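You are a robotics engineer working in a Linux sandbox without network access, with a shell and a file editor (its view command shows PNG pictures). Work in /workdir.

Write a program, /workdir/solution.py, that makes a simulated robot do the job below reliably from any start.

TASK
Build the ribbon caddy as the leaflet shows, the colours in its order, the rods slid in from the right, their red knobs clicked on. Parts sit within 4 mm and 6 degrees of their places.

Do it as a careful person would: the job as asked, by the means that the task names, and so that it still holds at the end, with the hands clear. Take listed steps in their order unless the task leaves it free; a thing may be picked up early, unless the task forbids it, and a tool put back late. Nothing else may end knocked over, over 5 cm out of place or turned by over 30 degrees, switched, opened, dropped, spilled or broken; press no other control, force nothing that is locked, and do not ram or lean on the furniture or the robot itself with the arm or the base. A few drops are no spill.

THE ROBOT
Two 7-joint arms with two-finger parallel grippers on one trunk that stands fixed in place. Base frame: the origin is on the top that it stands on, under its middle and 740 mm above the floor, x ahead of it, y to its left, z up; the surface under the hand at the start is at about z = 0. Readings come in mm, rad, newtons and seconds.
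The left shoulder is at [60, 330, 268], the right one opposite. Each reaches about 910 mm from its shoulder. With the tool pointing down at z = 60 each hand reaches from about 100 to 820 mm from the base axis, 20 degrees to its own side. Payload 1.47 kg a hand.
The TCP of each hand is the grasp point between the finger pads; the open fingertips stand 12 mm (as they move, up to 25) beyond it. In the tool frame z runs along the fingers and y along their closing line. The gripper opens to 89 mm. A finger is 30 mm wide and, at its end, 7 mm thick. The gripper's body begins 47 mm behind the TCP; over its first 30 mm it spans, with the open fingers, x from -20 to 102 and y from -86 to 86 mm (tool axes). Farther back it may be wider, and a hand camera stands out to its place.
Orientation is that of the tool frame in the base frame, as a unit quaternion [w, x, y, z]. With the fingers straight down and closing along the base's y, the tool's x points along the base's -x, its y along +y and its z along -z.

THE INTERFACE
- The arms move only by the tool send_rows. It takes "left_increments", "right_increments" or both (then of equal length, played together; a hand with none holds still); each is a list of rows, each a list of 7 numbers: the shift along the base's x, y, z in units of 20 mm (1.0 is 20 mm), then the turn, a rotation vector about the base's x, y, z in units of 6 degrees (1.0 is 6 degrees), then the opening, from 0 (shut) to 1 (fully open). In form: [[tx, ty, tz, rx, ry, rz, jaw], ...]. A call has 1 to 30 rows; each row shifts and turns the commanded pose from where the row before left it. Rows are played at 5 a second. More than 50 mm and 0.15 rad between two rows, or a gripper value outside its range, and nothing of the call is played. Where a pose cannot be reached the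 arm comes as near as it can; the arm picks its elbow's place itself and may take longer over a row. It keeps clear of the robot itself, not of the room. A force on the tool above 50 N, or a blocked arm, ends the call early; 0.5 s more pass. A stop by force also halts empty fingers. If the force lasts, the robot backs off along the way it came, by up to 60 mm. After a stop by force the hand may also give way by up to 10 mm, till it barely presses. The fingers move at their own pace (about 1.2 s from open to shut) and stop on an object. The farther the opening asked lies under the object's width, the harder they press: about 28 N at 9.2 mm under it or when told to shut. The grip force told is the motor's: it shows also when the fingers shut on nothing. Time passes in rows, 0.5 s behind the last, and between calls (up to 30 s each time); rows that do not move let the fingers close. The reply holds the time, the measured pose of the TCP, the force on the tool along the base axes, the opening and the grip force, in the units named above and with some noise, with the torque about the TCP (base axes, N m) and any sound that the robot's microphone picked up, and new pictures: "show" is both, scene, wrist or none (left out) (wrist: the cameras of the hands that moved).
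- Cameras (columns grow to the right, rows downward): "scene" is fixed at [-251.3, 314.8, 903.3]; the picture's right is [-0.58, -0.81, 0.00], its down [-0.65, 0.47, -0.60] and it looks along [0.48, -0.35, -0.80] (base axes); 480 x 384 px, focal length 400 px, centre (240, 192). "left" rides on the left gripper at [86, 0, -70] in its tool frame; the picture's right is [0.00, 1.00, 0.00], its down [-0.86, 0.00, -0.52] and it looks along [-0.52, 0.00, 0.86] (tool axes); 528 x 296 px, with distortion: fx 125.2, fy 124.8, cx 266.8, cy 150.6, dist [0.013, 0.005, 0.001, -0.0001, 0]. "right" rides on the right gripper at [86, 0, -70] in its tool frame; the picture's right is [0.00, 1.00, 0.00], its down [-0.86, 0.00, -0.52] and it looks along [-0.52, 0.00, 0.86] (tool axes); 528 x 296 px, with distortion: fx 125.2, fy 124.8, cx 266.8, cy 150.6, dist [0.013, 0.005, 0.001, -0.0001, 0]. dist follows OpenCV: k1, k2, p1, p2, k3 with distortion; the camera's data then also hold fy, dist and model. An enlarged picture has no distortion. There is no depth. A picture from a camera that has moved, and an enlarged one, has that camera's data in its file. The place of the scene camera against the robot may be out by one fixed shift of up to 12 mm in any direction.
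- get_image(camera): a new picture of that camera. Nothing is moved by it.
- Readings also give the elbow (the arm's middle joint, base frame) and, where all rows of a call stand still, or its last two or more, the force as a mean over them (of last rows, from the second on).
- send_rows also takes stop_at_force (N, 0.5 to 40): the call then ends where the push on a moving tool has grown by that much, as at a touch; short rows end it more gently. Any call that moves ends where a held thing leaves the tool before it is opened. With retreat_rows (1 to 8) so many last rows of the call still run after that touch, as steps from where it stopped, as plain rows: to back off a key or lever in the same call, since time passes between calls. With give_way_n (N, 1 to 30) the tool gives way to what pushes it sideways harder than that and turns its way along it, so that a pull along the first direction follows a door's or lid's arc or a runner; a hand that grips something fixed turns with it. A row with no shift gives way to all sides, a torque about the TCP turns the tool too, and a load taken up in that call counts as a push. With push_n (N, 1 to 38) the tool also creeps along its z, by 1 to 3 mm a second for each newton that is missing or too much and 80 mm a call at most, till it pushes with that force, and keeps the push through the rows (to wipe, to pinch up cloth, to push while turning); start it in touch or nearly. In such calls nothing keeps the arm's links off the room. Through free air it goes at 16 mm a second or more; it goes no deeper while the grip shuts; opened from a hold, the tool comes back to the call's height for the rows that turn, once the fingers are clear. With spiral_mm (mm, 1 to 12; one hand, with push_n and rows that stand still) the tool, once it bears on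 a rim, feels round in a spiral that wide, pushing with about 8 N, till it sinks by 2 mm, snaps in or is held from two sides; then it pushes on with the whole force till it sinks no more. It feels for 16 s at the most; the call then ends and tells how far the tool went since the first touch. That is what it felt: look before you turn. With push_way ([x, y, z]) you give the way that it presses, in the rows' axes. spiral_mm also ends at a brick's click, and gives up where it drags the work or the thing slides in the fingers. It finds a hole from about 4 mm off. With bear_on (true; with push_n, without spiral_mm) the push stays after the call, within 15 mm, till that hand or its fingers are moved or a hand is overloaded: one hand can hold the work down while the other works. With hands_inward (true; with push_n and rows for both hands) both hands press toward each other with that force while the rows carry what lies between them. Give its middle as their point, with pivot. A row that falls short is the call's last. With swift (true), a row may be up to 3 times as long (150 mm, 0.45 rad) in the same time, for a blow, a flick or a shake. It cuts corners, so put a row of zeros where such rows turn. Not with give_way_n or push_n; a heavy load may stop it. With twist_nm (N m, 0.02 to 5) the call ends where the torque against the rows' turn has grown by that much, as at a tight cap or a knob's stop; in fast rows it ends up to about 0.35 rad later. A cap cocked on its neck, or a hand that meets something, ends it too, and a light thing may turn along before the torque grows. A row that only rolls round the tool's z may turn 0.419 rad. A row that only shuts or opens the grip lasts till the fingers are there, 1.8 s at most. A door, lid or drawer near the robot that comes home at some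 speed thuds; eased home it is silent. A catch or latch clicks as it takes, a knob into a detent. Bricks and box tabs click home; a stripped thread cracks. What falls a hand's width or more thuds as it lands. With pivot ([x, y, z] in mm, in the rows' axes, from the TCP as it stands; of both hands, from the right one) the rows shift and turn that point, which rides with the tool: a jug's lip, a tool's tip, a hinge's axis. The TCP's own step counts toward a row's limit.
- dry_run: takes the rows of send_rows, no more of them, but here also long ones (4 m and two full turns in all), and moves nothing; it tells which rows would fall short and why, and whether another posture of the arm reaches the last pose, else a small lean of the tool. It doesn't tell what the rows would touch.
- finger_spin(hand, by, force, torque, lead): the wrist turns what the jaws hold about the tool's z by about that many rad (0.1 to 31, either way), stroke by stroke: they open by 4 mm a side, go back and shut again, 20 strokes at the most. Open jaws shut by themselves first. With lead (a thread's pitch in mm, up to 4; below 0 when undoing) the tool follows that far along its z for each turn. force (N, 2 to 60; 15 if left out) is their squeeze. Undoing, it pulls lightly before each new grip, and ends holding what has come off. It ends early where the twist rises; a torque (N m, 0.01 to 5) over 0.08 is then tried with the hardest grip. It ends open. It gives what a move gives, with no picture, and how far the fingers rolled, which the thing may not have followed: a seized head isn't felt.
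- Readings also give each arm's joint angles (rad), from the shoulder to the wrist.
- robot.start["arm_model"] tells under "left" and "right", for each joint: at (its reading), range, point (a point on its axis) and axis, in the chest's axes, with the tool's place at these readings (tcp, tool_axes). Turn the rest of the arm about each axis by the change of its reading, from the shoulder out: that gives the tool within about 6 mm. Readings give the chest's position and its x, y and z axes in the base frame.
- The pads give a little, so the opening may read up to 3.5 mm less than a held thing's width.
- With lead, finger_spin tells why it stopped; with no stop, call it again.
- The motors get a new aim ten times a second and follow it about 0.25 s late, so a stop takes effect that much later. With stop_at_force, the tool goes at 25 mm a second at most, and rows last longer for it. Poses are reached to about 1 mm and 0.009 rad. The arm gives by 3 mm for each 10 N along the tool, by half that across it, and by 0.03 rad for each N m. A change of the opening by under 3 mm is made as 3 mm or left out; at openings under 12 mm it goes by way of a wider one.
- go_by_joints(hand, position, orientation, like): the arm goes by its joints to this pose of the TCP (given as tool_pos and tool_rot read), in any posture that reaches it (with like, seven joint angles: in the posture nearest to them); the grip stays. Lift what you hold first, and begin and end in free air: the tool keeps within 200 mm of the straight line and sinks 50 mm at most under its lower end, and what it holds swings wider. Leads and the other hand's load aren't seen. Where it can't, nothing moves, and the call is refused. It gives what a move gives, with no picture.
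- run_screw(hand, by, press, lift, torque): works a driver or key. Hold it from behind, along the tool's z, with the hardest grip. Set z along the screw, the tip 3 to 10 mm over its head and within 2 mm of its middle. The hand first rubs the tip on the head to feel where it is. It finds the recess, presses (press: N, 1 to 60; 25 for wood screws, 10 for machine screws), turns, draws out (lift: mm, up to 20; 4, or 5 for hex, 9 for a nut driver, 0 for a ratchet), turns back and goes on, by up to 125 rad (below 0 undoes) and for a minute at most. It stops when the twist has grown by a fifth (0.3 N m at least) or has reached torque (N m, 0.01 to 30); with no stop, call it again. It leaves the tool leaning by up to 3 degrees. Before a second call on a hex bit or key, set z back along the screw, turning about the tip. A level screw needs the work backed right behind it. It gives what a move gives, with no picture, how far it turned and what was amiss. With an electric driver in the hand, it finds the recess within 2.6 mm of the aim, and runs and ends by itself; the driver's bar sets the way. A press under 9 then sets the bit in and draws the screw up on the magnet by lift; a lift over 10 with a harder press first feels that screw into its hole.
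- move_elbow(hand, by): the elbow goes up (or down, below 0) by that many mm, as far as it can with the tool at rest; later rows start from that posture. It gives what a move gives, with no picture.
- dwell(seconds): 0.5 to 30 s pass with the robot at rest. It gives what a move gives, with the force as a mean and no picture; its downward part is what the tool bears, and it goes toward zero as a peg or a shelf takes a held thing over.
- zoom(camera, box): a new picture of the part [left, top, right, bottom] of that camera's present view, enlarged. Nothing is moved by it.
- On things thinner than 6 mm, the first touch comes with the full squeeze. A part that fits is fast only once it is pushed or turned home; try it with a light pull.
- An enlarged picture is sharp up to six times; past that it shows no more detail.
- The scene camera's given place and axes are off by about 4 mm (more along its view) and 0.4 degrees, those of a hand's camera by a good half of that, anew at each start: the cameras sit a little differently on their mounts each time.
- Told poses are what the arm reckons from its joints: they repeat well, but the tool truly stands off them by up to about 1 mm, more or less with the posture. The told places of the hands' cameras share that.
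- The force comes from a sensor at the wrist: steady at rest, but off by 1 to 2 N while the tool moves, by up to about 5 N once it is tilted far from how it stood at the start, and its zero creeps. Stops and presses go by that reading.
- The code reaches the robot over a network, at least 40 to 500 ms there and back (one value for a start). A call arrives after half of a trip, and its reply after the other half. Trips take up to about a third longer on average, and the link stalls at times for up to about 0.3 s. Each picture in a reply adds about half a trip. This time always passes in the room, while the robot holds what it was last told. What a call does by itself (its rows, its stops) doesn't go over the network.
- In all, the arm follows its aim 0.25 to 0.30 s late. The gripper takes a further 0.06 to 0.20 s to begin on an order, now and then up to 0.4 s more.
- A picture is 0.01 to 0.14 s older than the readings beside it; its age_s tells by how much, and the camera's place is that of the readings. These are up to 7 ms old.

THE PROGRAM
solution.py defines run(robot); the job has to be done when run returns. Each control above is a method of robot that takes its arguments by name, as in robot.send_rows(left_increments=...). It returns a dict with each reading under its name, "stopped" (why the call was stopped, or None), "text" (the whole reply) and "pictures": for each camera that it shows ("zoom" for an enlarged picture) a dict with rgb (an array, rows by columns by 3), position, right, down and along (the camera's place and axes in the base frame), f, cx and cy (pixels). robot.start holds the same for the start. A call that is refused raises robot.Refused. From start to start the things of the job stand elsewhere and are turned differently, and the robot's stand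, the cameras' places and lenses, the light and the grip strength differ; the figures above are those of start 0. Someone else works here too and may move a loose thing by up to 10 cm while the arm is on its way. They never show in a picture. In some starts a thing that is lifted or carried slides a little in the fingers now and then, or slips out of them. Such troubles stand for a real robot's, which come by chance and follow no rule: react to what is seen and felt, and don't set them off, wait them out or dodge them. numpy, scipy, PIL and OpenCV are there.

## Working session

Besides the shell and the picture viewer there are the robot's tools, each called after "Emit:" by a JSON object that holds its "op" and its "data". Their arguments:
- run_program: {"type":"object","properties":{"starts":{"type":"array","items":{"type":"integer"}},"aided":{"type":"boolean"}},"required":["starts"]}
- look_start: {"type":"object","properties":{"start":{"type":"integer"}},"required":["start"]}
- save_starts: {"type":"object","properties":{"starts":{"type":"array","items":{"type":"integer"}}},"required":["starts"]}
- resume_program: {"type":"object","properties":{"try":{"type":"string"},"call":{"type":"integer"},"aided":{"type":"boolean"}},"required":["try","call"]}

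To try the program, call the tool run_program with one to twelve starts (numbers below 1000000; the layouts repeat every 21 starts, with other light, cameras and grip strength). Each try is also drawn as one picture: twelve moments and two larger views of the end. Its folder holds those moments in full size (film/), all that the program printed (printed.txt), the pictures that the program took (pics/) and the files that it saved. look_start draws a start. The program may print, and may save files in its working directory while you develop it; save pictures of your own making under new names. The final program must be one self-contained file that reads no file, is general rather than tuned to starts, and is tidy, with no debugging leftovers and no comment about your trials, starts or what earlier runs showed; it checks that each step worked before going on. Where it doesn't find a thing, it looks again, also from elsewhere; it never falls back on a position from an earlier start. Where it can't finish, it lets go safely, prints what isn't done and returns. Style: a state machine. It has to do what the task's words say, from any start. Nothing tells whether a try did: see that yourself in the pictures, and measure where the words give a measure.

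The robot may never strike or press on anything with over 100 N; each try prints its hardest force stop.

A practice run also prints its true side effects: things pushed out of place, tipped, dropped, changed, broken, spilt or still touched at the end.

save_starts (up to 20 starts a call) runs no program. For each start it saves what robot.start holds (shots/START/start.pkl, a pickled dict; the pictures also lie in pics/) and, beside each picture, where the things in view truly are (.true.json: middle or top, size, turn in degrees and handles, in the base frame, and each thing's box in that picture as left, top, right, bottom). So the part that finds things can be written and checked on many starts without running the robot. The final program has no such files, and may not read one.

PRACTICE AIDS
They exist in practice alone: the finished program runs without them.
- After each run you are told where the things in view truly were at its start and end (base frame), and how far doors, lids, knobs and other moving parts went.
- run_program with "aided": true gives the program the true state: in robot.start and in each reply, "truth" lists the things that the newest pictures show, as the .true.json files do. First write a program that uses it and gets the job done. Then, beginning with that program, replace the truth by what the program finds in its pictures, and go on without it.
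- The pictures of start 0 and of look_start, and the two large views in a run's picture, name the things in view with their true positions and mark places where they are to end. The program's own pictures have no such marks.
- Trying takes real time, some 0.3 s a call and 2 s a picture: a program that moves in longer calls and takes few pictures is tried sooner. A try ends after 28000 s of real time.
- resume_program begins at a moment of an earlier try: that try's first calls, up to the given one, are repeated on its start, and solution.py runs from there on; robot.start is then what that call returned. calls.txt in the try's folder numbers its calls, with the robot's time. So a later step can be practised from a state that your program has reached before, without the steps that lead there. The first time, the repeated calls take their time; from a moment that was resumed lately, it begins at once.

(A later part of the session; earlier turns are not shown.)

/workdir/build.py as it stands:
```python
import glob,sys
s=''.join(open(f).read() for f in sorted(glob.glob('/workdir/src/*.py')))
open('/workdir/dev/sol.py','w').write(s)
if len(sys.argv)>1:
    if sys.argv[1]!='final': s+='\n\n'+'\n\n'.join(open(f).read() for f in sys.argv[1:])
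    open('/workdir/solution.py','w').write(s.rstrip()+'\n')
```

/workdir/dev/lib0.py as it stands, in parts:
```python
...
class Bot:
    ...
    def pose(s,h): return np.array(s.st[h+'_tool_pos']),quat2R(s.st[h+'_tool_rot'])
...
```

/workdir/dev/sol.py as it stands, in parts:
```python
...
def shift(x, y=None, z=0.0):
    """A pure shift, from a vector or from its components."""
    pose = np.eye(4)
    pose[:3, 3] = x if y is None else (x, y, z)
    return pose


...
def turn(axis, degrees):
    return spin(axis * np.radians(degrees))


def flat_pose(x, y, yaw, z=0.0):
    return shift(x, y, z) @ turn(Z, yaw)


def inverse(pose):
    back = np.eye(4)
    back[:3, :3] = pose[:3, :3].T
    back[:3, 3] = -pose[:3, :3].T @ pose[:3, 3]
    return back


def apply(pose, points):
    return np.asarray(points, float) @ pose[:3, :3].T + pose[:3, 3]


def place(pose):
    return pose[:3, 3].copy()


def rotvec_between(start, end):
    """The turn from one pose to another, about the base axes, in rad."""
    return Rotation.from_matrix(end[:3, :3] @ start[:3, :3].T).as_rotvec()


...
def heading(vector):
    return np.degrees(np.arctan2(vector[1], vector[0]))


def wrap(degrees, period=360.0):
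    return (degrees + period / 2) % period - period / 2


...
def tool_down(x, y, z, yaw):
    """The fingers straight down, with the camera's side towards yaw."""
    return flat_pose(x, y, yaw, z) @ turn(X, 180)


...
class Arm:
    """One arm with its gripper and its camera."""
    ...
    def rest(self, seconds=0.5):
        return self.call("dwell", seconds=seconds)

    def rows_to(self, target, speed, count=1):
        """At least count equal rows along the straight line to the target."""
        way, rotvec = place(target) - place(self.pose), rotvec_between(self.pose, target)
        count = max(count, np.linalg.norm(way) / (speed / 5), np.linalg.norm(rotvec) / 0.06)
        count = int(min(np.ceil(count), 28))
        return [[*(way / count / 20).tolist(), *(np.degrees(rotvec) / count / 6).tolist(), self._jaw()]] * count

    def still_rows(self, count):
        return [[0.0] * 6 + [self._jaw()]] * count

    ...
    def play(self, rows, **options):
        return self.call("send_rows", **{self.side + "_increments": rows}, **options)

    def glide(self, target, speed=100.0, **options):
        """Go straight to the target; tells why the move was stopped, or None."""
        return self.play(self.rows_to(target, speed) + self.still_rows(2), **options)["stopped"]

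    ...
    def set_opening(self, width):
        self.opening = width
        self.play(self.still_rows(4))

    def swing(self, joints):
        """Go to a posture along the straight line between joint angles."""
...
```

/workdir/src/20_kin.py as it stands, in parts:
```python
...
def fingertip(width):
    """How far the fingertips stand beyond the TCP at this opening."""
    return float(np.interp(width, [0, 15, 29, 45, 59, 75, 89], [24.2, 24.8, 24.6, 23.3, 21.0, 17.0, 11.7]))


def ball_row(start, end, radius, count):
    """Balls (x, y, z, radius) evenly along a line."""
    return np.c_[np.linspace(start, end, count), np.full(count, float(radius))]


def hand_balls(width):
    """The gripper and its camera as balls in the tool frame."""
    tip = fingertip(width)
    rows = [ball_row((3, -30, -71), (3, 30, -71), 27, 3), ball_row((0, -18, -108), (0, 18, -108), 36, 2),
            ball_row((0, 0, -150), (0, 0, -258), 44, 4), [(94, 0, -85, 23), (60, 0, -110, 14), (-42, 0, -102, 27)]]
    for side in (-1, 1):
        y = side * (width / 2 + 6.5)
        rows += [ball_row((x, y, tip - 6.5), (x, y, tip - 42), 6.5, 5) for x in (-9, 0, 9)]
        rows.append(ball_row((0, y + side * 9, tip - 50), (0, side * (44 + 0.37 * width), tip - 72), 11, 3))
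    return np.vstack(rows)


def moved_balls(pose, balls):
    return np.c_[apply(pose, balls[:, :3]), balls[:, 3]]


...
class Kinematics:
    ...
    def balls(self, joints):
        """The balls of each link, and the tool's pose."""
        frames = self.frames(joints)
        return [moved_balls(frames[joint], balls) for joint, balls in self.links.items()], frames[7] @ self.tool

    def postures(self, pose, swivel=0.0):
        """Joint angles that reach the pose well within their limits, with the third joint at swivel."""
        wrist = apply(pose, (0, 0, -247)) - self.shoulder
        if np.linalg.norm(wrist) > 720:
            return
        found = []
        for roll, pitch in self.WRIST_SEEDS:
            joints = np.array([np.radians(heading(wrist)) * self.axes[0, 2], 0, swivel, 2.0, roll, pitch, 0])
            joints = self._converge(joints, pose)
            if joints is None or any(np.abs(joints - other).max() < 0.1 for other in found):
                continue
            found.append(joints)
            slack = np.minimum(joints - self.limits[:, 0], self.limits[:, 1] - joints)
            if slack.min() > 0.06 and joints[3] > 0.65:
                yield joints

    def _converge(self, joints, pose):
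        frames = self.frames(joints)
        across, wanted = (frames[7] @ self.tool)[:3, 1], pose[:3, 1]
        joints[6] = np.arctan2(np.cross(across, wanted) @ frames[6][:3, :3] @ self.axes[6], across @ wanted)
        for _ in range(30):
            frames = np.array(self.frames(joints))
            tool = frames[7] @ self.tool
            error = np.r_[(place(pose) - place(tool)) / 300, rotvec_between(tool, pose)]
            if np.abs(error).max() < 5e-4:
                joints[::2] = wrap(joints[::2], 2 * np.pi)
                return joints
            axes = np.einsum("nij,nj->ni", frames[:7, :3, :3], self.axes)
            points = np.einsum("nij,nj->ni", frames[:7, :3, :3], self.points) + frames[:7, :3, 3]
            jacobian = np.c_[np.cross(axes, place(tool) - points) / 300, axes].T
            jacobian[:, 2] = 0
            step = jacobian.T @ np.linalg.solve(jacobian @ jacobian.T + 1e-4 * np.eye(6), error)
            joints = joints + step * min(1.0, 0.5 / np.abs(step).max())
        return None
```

View /tmp/a.png

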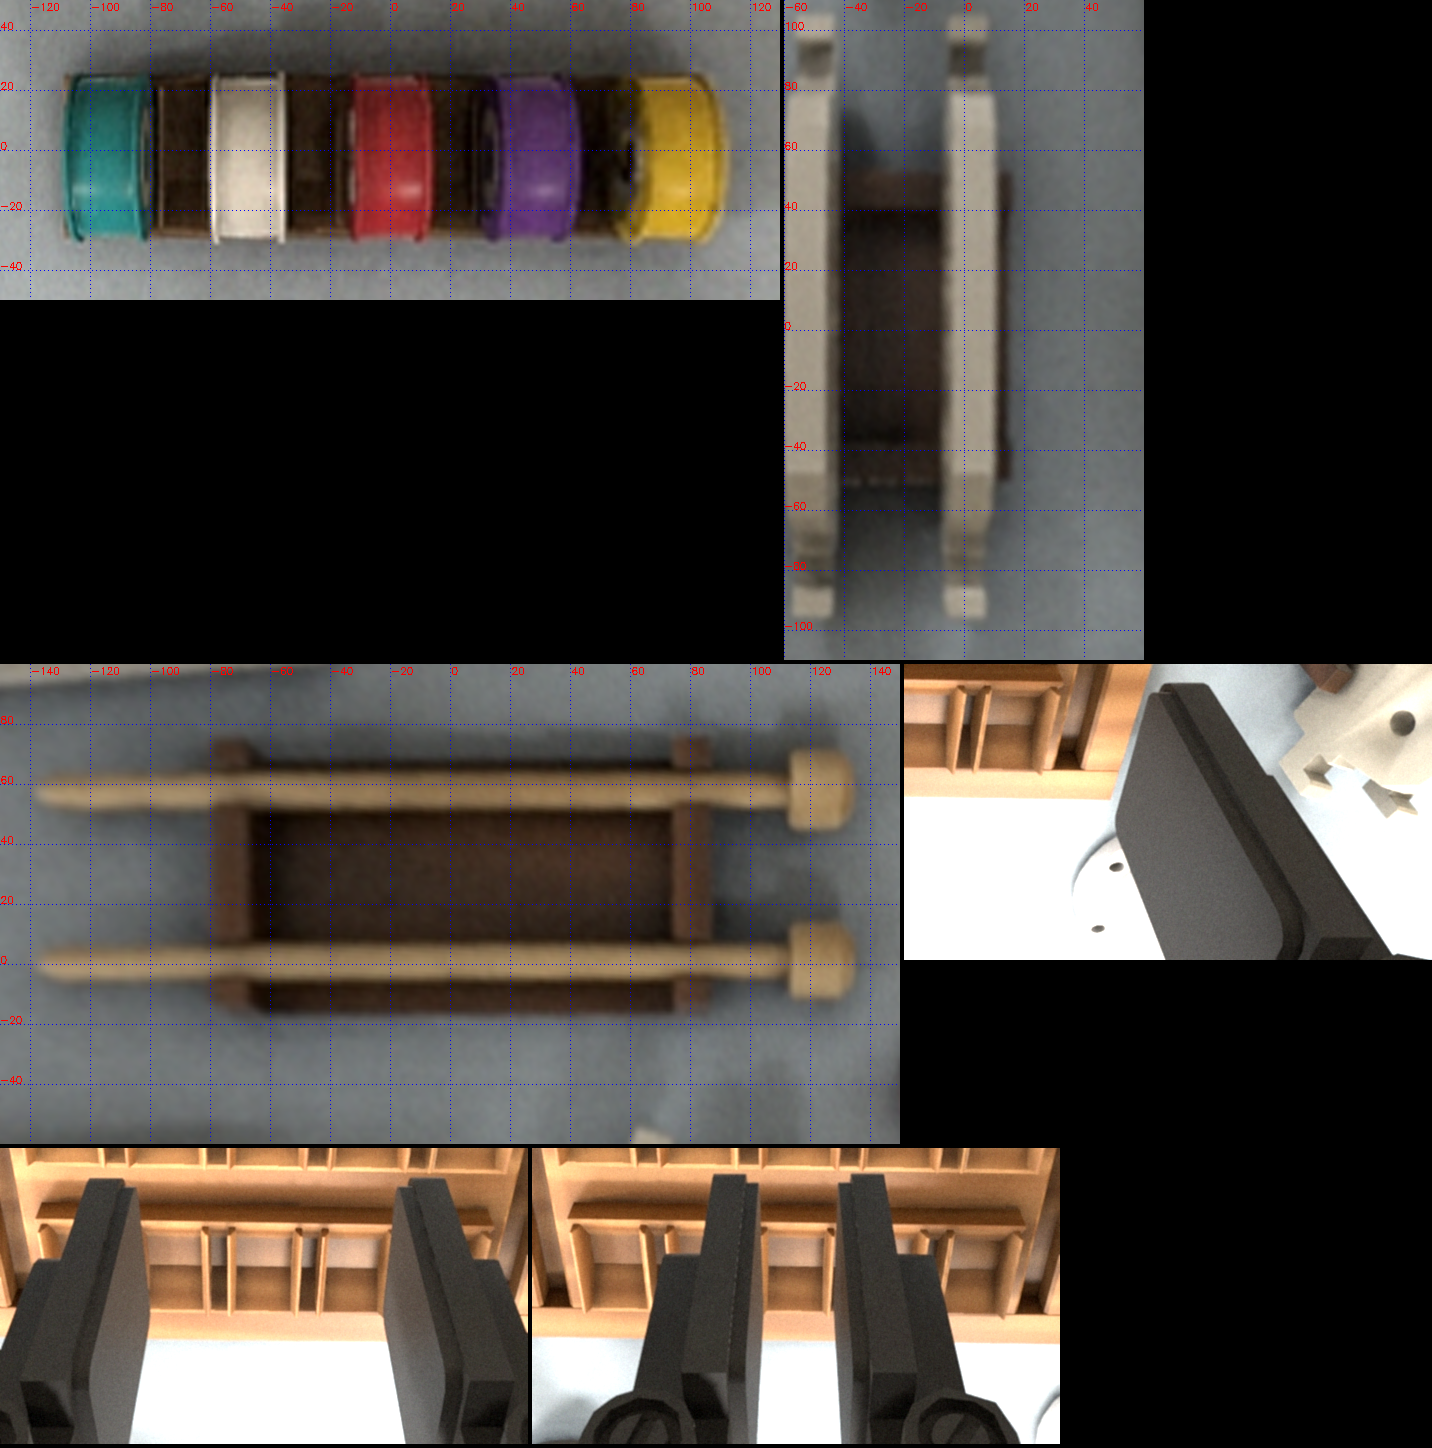

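```bash
cd /workdir && python3 - <<'E'
import re
s=open('src/20_kin.py').read()
a=s.index('def hand_balls');b=s.index('def moved_balls')
s=s[:a]+'''def finger_balls(width):
    """The two pads and the ribs behind them as balls in the tool frame."""
    tip, rows = fingertip(width), []
    for side in (-1, 1):
        pad, rib = side * (width / 2 + 3.3), side * (width / 2 + 6.5)
        rows += [ball_row((x, pad, tip - 3.3), (x, pad, tip - 38), 3.3, 6) for x in (-12, -4, 4, 12)]
        rows += [ball_row((x, rib, tip - 14), (x, rib, tip - 44), 6.5, 5) for x in (-4, 4)]
    return np.vstack(rows)


def body_balls(width):
    """The rest of the gripper, with its camera, as balls in the tool frame."""
    tip = fingertip(width)
    rows = [ball_row((3, -30, -71), (3, 30, -71), 27, 3), ball_row((0, -18, -108), (0, 18, -108), 36, 2),
            ball_row((0, 0, -150), (0, 0, -258), 44, 4), [(94, 0, -85, 25), (60, 0, -110, 14), (-42, 0, -102, 27)]]
    rows += [ball_row((0, side * (width / 2 + 15.5), tip - 50), (0, side * (44 + 0.37 * width), tip - 72), 11, 3)
             for side in (-1, 1)]
    return np.vstack(rows)


def hand_balls(width):
    tip = fingertip(width)
    return np.vstack([body_balls(width), [(0, side * (width / 2 + 4), tip - 18, 22) for side in (-1, 1)]])


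'''+s[b:]
a=s.index('    def postures');b=s.index('    def _converge')
s=s[:a]+'''    def postures(self, pose, swivel=0.0):
        """Joint angles that reach the pose well within their limits, with the third joint at swivel."""
        wrist = apply(pose, (0, 0, -247)) - self.shoulder
        if np.linalg.norm(wrist) > 720:
            return
        found = []
        for roll, pitch in self.WRIST_SEEDS:
            joints = np.array([np.radians(heading(wrist)) * self.axes[0, 2], 0, swivel, 2.0, roll, pitch, 0])
            frames = self.frames(joints)
            across, wanted = (frames[7] @ self.tool)[:3, 1], pose[:3, 1]
            joints[6] = np.arctan2(np.cross(across, wanted) @ frames[6][:3, :3] @ self.axes[6], across @ wanted)
            joints = self._converge(joints, pose)
            if joints is None:
                continue
            joints[::2] = wrap(joints[::2], 2 * np.pi)
            if self.is_easy(joints) and all(np.abs(joints - other).max() > 0.1 for other in found):
                found.append(joints)
                yield joints

    def follow(self, joints, pose):
        """The joint angles after a short straight move from these to the pose, or None."""
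        after = self._converge(joints, pose)
        return after if after is not None and self.is_easy(after) and np.abs(after - joints).max() < 1.3 else None

    def is_easy(self, joints):
        """Whether no joint is near a limit and the elbow is not stretched."""
        return np.minimum(joints - self.limits[:, 0], self.limits[:, 1] - joints).min() > 0.08 and joints[3] > 0.65

'''+s[b:]
s=s.replace('''        frames = self.frames(joints)
        across, wanted = (frames[7] @ self.tool)[:3, 1], pose[:3, 1]
        joints[6] = np.arctan2(np.cross(across, wanted) @ frames[6][:3, :3] @ self.axes[6], across @ wanted)
        for _ in range(30):''','''        for _ in range(30):''').replace('''                joints[::2] = wrap(joints[::2], 2 * np.pi)
                return joints''','''                return joints''')
open('src/20_kin.py','w').write(s)
E
cat > dev/common.py <<'E'
import pickle
np.set_printoptions(precision=2,suppress=True,linewidth=200)
def arms(robot):
    L,R=Arm(robot,'left'),Arm(robot,'right');L.other=R;R.other=L
    return L,R
def go(a,pose):
    q=next(a.kinematics.postures(pose));a.swing(q);a.rest()
def tw(T): return np.r_[T[:3,3],np.degrees(rotvec_between(np.eye(4),T))]
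def truths(robot,name): return [t for t in robot.start['truth'] if name in t['name']]
def save(v,n): cv2.imwrite(n+'.png',v.rgb[...,::-1])
E
cat > dev/e1.py <<'E'
def run(robot):
    L,R=arms(robot)
    go(L,tool_down(230,600,360,90))
    b=truths(robot,'caddy base')[0];B=flat_pose(*b['centre'][:2],b['yaw'])
    def touch(T,name,d=25):
        R.glide(shift(0,0,60)@T);R.glide(T);R.rest(1);f0=R.force
        r=R.play(R.rows_to(shift(0,0,-d)@T,5),stop_at_force=3);R.rest(1)
        print(name,r['stopped'],place(R.pose),R.force-f0,'w',R.width,'z0',R.pose[2,3]-0*(R.force-f0)[2])
        R.glide(shift(0,0,60)@T)
    go(R,B@tool_down(0,-130,120,-90));R.set_opening(0)
    touch(B@tool_down(0,-130,35,-90),'table')
    touch(B@tool_down(0,-85,58,-90),'slab')
    go(R,B@tool_down(0,0,120,180))
    touch(B@tool_down(0,-85,58,180),'slab')
    touch(B@tool_down(19,-38,75,180),'wall')
    R.set_opening(62)
    G=B@tool_down(0,-38,46,180)
    R.glide(shift(0,0,60)@G);R.rest(1);f0=R.force
    print(R.glide(G,25,stop_at_force=6),place(R.pose)-place(G))
    R.opening=0;r=R.play(R.still_rows(8));print(r['text'])
    print(R.glide(shift(0,0,20)@G,20));r=R.rest(1);print(R.force-f0,R.moment,R.width)
    print(R.glide(shift(0,0,100)@G,50));r=R.rest(1);print(R.force-f0,R.moment,R.width)
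    print([t for t in robot.get_image(camera='scene')['truth'] if 'base' in t['name']])
    G2=B@turn(Z,179)@inverse(B)@G
    q=next(R.kinematics.postures(shift(0,0,100)@G2));print(q,R.joints);R.swing(q)
    r=R.rest(1);print(R.force-f0,R.moment,R.width)
    print([t for t in robot.get_image(camera='scene')['truth'] if 'base' in t['name']])
    R.glide(shift(0,0,15)@G2,50)
    r=R.play(R.rows_to(shift(0,0,-5)@G2,10),stop_at_force=12);print(r['text'])
    r=robot.dry_run(right_increments=R.rows_to(tool_down(150,-300,60,0),200));print({k:v for k,v in r.items() if k!='pictures'})
    r=robot.dry_run(right_increments=R.rows_to(shift(0,0,100)@G2,200));print({k:v for k,v in r.items() if k!='pictures'})
    R.set_opening(62);R.glide(shift(0,0,100)@G2)
E
python3 build.py dev/common.py dev/e1.py
```

```text
(no output)
```

Emit:
{"op": "run_program", "data": {"starts": [4], "aided": true}}

```text
start 4: the program ran to its end; ended at 116 s after 51 calls; force stops 0; side effects: none; picture: runs/008_start4/film.png
truly, at the start (base frame, mm): caddy base middle [252.0, -131.0, 20.0], turned 89.0 degrees; end panel middle [260.0, -377.0, 40.0], turned -20.0 degrees; slotted bar middle [421.0, 198.0, 12.0], turned -94.0 degrees; end panel middle [243.0, -422.0, 40.0], turned -20.0 degrees; slotted bar middle [476.0, 133.0, 12.0], turned -82.0 degrees; satin ribbon reel middle [306.0, 204.0, 31.0], turned -180.0 degrees; satin ribbon reel middle [178.0, 140.0, 31.0], turned -179.0 degrees; satin ribbon reel middle [306.0, 116.0, 31.0], turned -180.0 degrees; satin ribbon reel middle [176.0, 228.0, 31.0], turned -179.0 degrees; satin ribbon reel middle [306.0, 292.0, 31.0], turned -180.0 degrees; satin ribbon reel middle [179.0, 96.0, 31.0], turned -179.0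 degrees; satin ribbon reel middle [306.0, 160.0, 31.0], turned -180.0 degrees; satin ribbon reel middle [177.0, 184.0, 31.0], turned -179.0 degrees; satin ribbon reel middle [306.0, 248.0, 31.0], turned -180.0 degrees; satin ribbon reel middle [180.0, 52.0, 31.0], turned -179.0 degrees; reel rod middle [411.0, -345.0, 17.0], turned 176.0 degrees
truly, at the end (base frame, mm): caddy base middle [254.0, -129.0, 20.0], turned -92.0 degrees; end panel middle [260.0, -377.0, 40.0], turned -20.0 degrees; slotted bar middle [421.0, 198.0, 12.0], turned -94.0 degrees; end panel middle [243.0, -422.0, 40.0], turned -20.0 degrees; slotted bar middle [476.0, 133.0, 12.0], turned -82.0 degrees; satin ribbon reel middle [306.0, 204.0, 31.0], turned -180.0 degrees; satin ribbon reel middle [178.0, 140.0, 31.0], turned -179.0 degrees; satin ribbon reel middle [306.0, 116.0, 31.0], turned -180.0 degrees; satin ribbon reel middle [176.0, 228.0, 31.0], turned -179.0 degrees; satin ribbon reel middle [306.0, 292.0, 31.0], turned -180.0 degrees; satin ribbon reel middle [179.0, 96.0, 31.0], turned -179.0 degrees; satin ribbon reel middle [306.0, 160.0, 31.0], turned -180.0 degrees; satin ribbon reel middle [177.0, 184.0, 31.0], turned -179.0 degrees; satin ribbon reel middle [306.0, 248.0, 31.0], turned -180.0 degrees; satin ribbon reel middle [180.0, 52.0, 31.0], turned -179.0 degrees; reel rod middle [411.0, -345.0, 17.0], turned 176.0 degrees
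ame': 'reel rod', 'centre': [411.0, -345.0, 17.0], 'size': [24.0, 24.0, 265.0], 'yaw': 176.0, 'tilt': 90, 'foot_top_z': [4.0, 30.0]}]}
{'stopped': None, 'text': 'every row is in reach', 'every row is in reach': '', 'truth': [{'name': 'caddy base', 'centre': [254.0, -130.0, 20.0], 'size': [266.0, 190.0, 40.0], 'yaw': -92.0, 'tilt': 0, 'foot_top_z': [0.0, 40.0]}, {'name': 'end panel', 'centre': [260.0, -377.0, 40.0], 'size': [188.0, 12.0, 68.0], 'yaw': -20.0, 'tilt': 0, 'foot_top_z': [6.0, 74.0]}, {'name': 'slotted bar', 'centre': [421.0, 198.0, 12.0], 'size': [256.0, 10.0, 24.0], 'yaw': -94.0, 'tilt': 0, 'foot_top_z': [0.0, 24.0]}, {'name': 'end panel', 'centre': [243.0, -422.0, 40.0], 'size': [188.0, 12.0, 68.0], 'yaw': -20.0, 'tilt': 0, 'foot_top_z': [6.0, 74.0]}, {'name': 'slotted bar', 'centre': [476.0, 133.0, 12.0], 'size': [256.0, 10.0, 24.0], 'yaw': -82.0, 'tilt': 0, 'foot_top_z': [0.0, 24.0]}, {'name': 'satin ribbon reel', 'centre': [306.0, 204.0, 31.0], 'size': [54.0, 54.0, 22.0], 'yaw': -180.0, 'tilt': 90, 'foot_top_z': [4.0, 58.0]}, {'name': 'satin ribbon reel', 'centre': [178.0, 140.0, 31.0], 'size': [54.0, 54.0, 22.0], 'yaw': -179.0, 'tilt': 90, 'foot_top_z': [4.0, 58.0]}, {'name': 'satin ribbon reel', 'centre': [306.0, 116.0, 31.0], 'size': [54.0, 54.0, 22.0], 'yaw': -180.0, 'tilt': 90, 'foot_top_z': [4.0, 58.0]}, {'name': 'satin ribbon reel', 'centre': [176.0, 228.0, 31.0], 'size': [54.0, 54.0, 22.0], 'yaw': -179.0, 'tilt': 90, 'foot_top_z': [4.0, 58.0]}, {'name': 'satin ribbon reel', 'centre': [306.0, 292.0, 31.0], 'size': [54.0, 54.0, 22.0], 'yaw': -180.0, 'tilt': 90, 'foot_top_z': [4.0, 58.0]}, {'name': 'satin ribbon reel', 'centre': [179.0, 96.0, 31.0], 'size': [54.0, 54.0, 22.0], 'yaw': -179.0, 'tilt': 90, 'foot_top_z': [4.0, 58.0]}, {'name': 'satin ribbon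 reel', 'centre': [306.0, 160.0, 31.0], 'size': [54.0, 54.0, 22.0], 'yaw': -180.0, 'tilt': 90, 'foot_top_z': [4.0, 58.0]}, {'name': 'satin ribbon reel', 'centre': [177.0, 184.0, 31.0], 'size': [54.0, 54.0, 22.0], 'yaw': -179.0, 'tilt': 90, 'foot_top_z': [4.0, 58.0]}, {'name': 'satin ribbon reel', 'centre': [306.0, 248.0, 31.0], 'size': [54.0, 54.0, 22.0], 'yaw': -180.0, 'tilt': 90, 'foot_top_z': [4.0, 58.0]}, {'name': 'satin ribbon reel', 'centre': [180.0, 52.0, 31.0], 'size': [54.0, 54.0, 22.0], 'yaw': -179.0, 'tilt': 90, 'foot_top_z': [4.0, 58.0]}, {'name': 'reel rod', 'centre': [411.0, -345.0, 17.0], 'size': [24.0, 24.0, 265.0], 'yaw': 176.0, 'tilt': 90, 'foot_top_z': [4.0, 30.0]}]}
```

```bash
cd /workdir && cut -c1-420 runs/008_start4/printed.txt
```

```text
table stopped in row 13 (right hand): the force on the tool changed by as much as was asked; the commanded pose now lies on the row's line, as far along as the tool got [ 382.  -133.9   24.8] [-0.3  0.4  0.2] w 0.0 z0 24.8
slab stopped in row 12 (right hand): the force on the tool changed by as much as was asked; the commanded pose now lies on the row's line, as far along as the tool got [ 336.7 -131.8   48.5] [-0.5 -0.2  0.3] w 0.0 z0 48.5
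slab stopped in row 11 (right hand): the force on the tool changed by as much as was asked; the commanded pose now lies on the row's line, as far along as the tool got [ 337.2 -132.2   48.6] [ 0.  -0.1 -0.1] w 0.0 z0 48.6
wall stopped in row 13 (right hand): the force on the tool changed by as much as was asked; the commanded pose now lies on the row's line, as far along as the tool got [ 290.3 -112.2   64.2] [0.3 0.3 0.5] w 0.0 z0 64.2
None [ 0.41 -0.14 -0.2 ]
time_s: 87.1
left_tool_pos: [229.9, 599.5, 359.9]
left_tool_rot: [-0.001, 0.707, 0.707, -0.002]
left_contact_force: [-0.2, -0.2, -0.3]
left_mean force: [-0.32, -0.18, -0.12]
left_moment: [0.04, -0.03, 0.01]
left_width: 88.8
left_grasp_force: 0.1
left_joint angles: [-0.993, -0.529, -0.01, 2.152, -0.007, 1.522, 0.569]
left_elbow: [3.2, 244.0, 547.0]
right_tool_pos: [291.0, -131.4, 46.8]
right_tool_rot: [0.001, -0.701, 0.713, 0.0]
right_contact_force: [3.7, 0.9, 0.2]
right_mean force: [2.12, 0.29, 1.88]
right_moment: [0.08, -0.36, -0.37]
right_width: 52.0
right_grasp_force: 25.7
right_joint angles: [0.62, -0.157, 0.098, 2.836, 0.035, 0.459, 2.274]
right_elbow: [62.1, -322.1, 565.8]
right joints allow a turn about the tool's z of: [0.873, -6.109]
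chest position: [-0.0, 0.2, 268.0]
chest axes: [[1.0, 0.0, 0.0], [0.0, 1.0, 0.0], [0.0, 0.0, 1.0]]
None
[-0.1  0.2 -7.6] [ 0.05 -0.28  0.  ] 52.0
None
[-0.4 -0.1 -7.6] [ 0.09 -0.33  0.  ] 52.0
[{'name': 'caddy base', 'centre': [251.0, -133.0, 119.0], 'size': [266.0, 190.0, 40.0], 'yaw': 89.0, 'tilt': 0, 'foot_top_z': [99.0, 139.0]}]
[ 0.92 -0.7   0.    2.88  0.    0.96 -0.62] [ 0.65 -0.47  0.06  2.73  0.04  0.87  2.27]
[-0.1  0.4 -7.6] [0.02 0.3  0.  ] 52.0
[{'name': 'caddy base', 'centre': [253.0, -130.0, 118.0], 'size': [266.0, 190.0, 40.0], 'yaw': -92.0, 'tilt': 1, 'foot_top_z': [97.0, 140.0]}]
time_s: 110.2
left_tool_pos: [229.9, 599.6, 359.9]
left_tool_rot: [-0.001, 0.707, 0.707, -0.002]
left_contact_force: [-0.1, -0.3, 0.0]
left_moment: [0.04, -0.02, 0.01]
left_width: 88.8
left_grasp_force: 0.1
left_joint angles: [-0.993, -0.529, -0.01, 2.152, -0.007, 1.522, 0.569]
left_elbow: [3.2, 244.0, 547.0]
right_tool_pos: [214.7, -129.0, 47.3]
right_tool_rot: [0.003, 0.719, 0.695, 0.003]
right_contact_force: [-0.2, -0.2, -5.2]
right_moment: [0.13, 0.06, 0.01]
right_width: 52.0
right_grasp_force: 26.0
right_joint angles: [0.904, -0.349, 0.017, 3.009, -0.002, 0.478, -0.614]
right_elbow: [28.0, -369.1, 561.0]
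right joints allow a turn about the tool's z of: [4.189, -3.142]
chest position: [-0.0, 0.2, 268.0]
chest axes: [[1.0, 0.0, 0.0], [0.0, 1.0, 0.0], [0.0, 0.0, 1.0]]
stopped in row 11 (right hand): the force on the tool changed by as much as was asked; the commanded pose now lies on the row's line, as far along as the tool got
{'stopped': None, 'text': 'right hand would fall short: row 14, 15, 16, 17, 18, 19, 20, 21, 22, 23, 24, 25, 26 (row 14: joint 2, 4 at its end (1 is at the shoulder); short by 6.0 mm and 0.052 rad; no clear posture reaches the last pose from here)', 'right hand would fall short': 'row 14, 15, 16, 17, 18, 19, 20, 21, 22, 23, 24, 25, 26 (row 14: joint 2, 4 at its end (1 is at the shoulder); short by 6.0 mm and 0.052 rad
{'stopped': None, 'text': 'every row is in reach', 'every row is in reach': '', 'truth': [{'name': 'caddy base', 'centre': [254.0, -130.0, 20.0], 'size': [266.0, 190.0, 40.0], 'yaw': -92.0, 'tilt': 0, 'foot_top_z': [0.0, 40.0]}, {'name': 'end panel', 'centre': [260.0, -377.0, 40.0], 'size': [188.0, 12.0, 68.0], 'yaw': -20.0, 'tilt': 0, 'foot_top_z': [6.0, 74.0]}, {'name': 'slotted bar', 'centre': [421.0, 198.0, 12.0]
```

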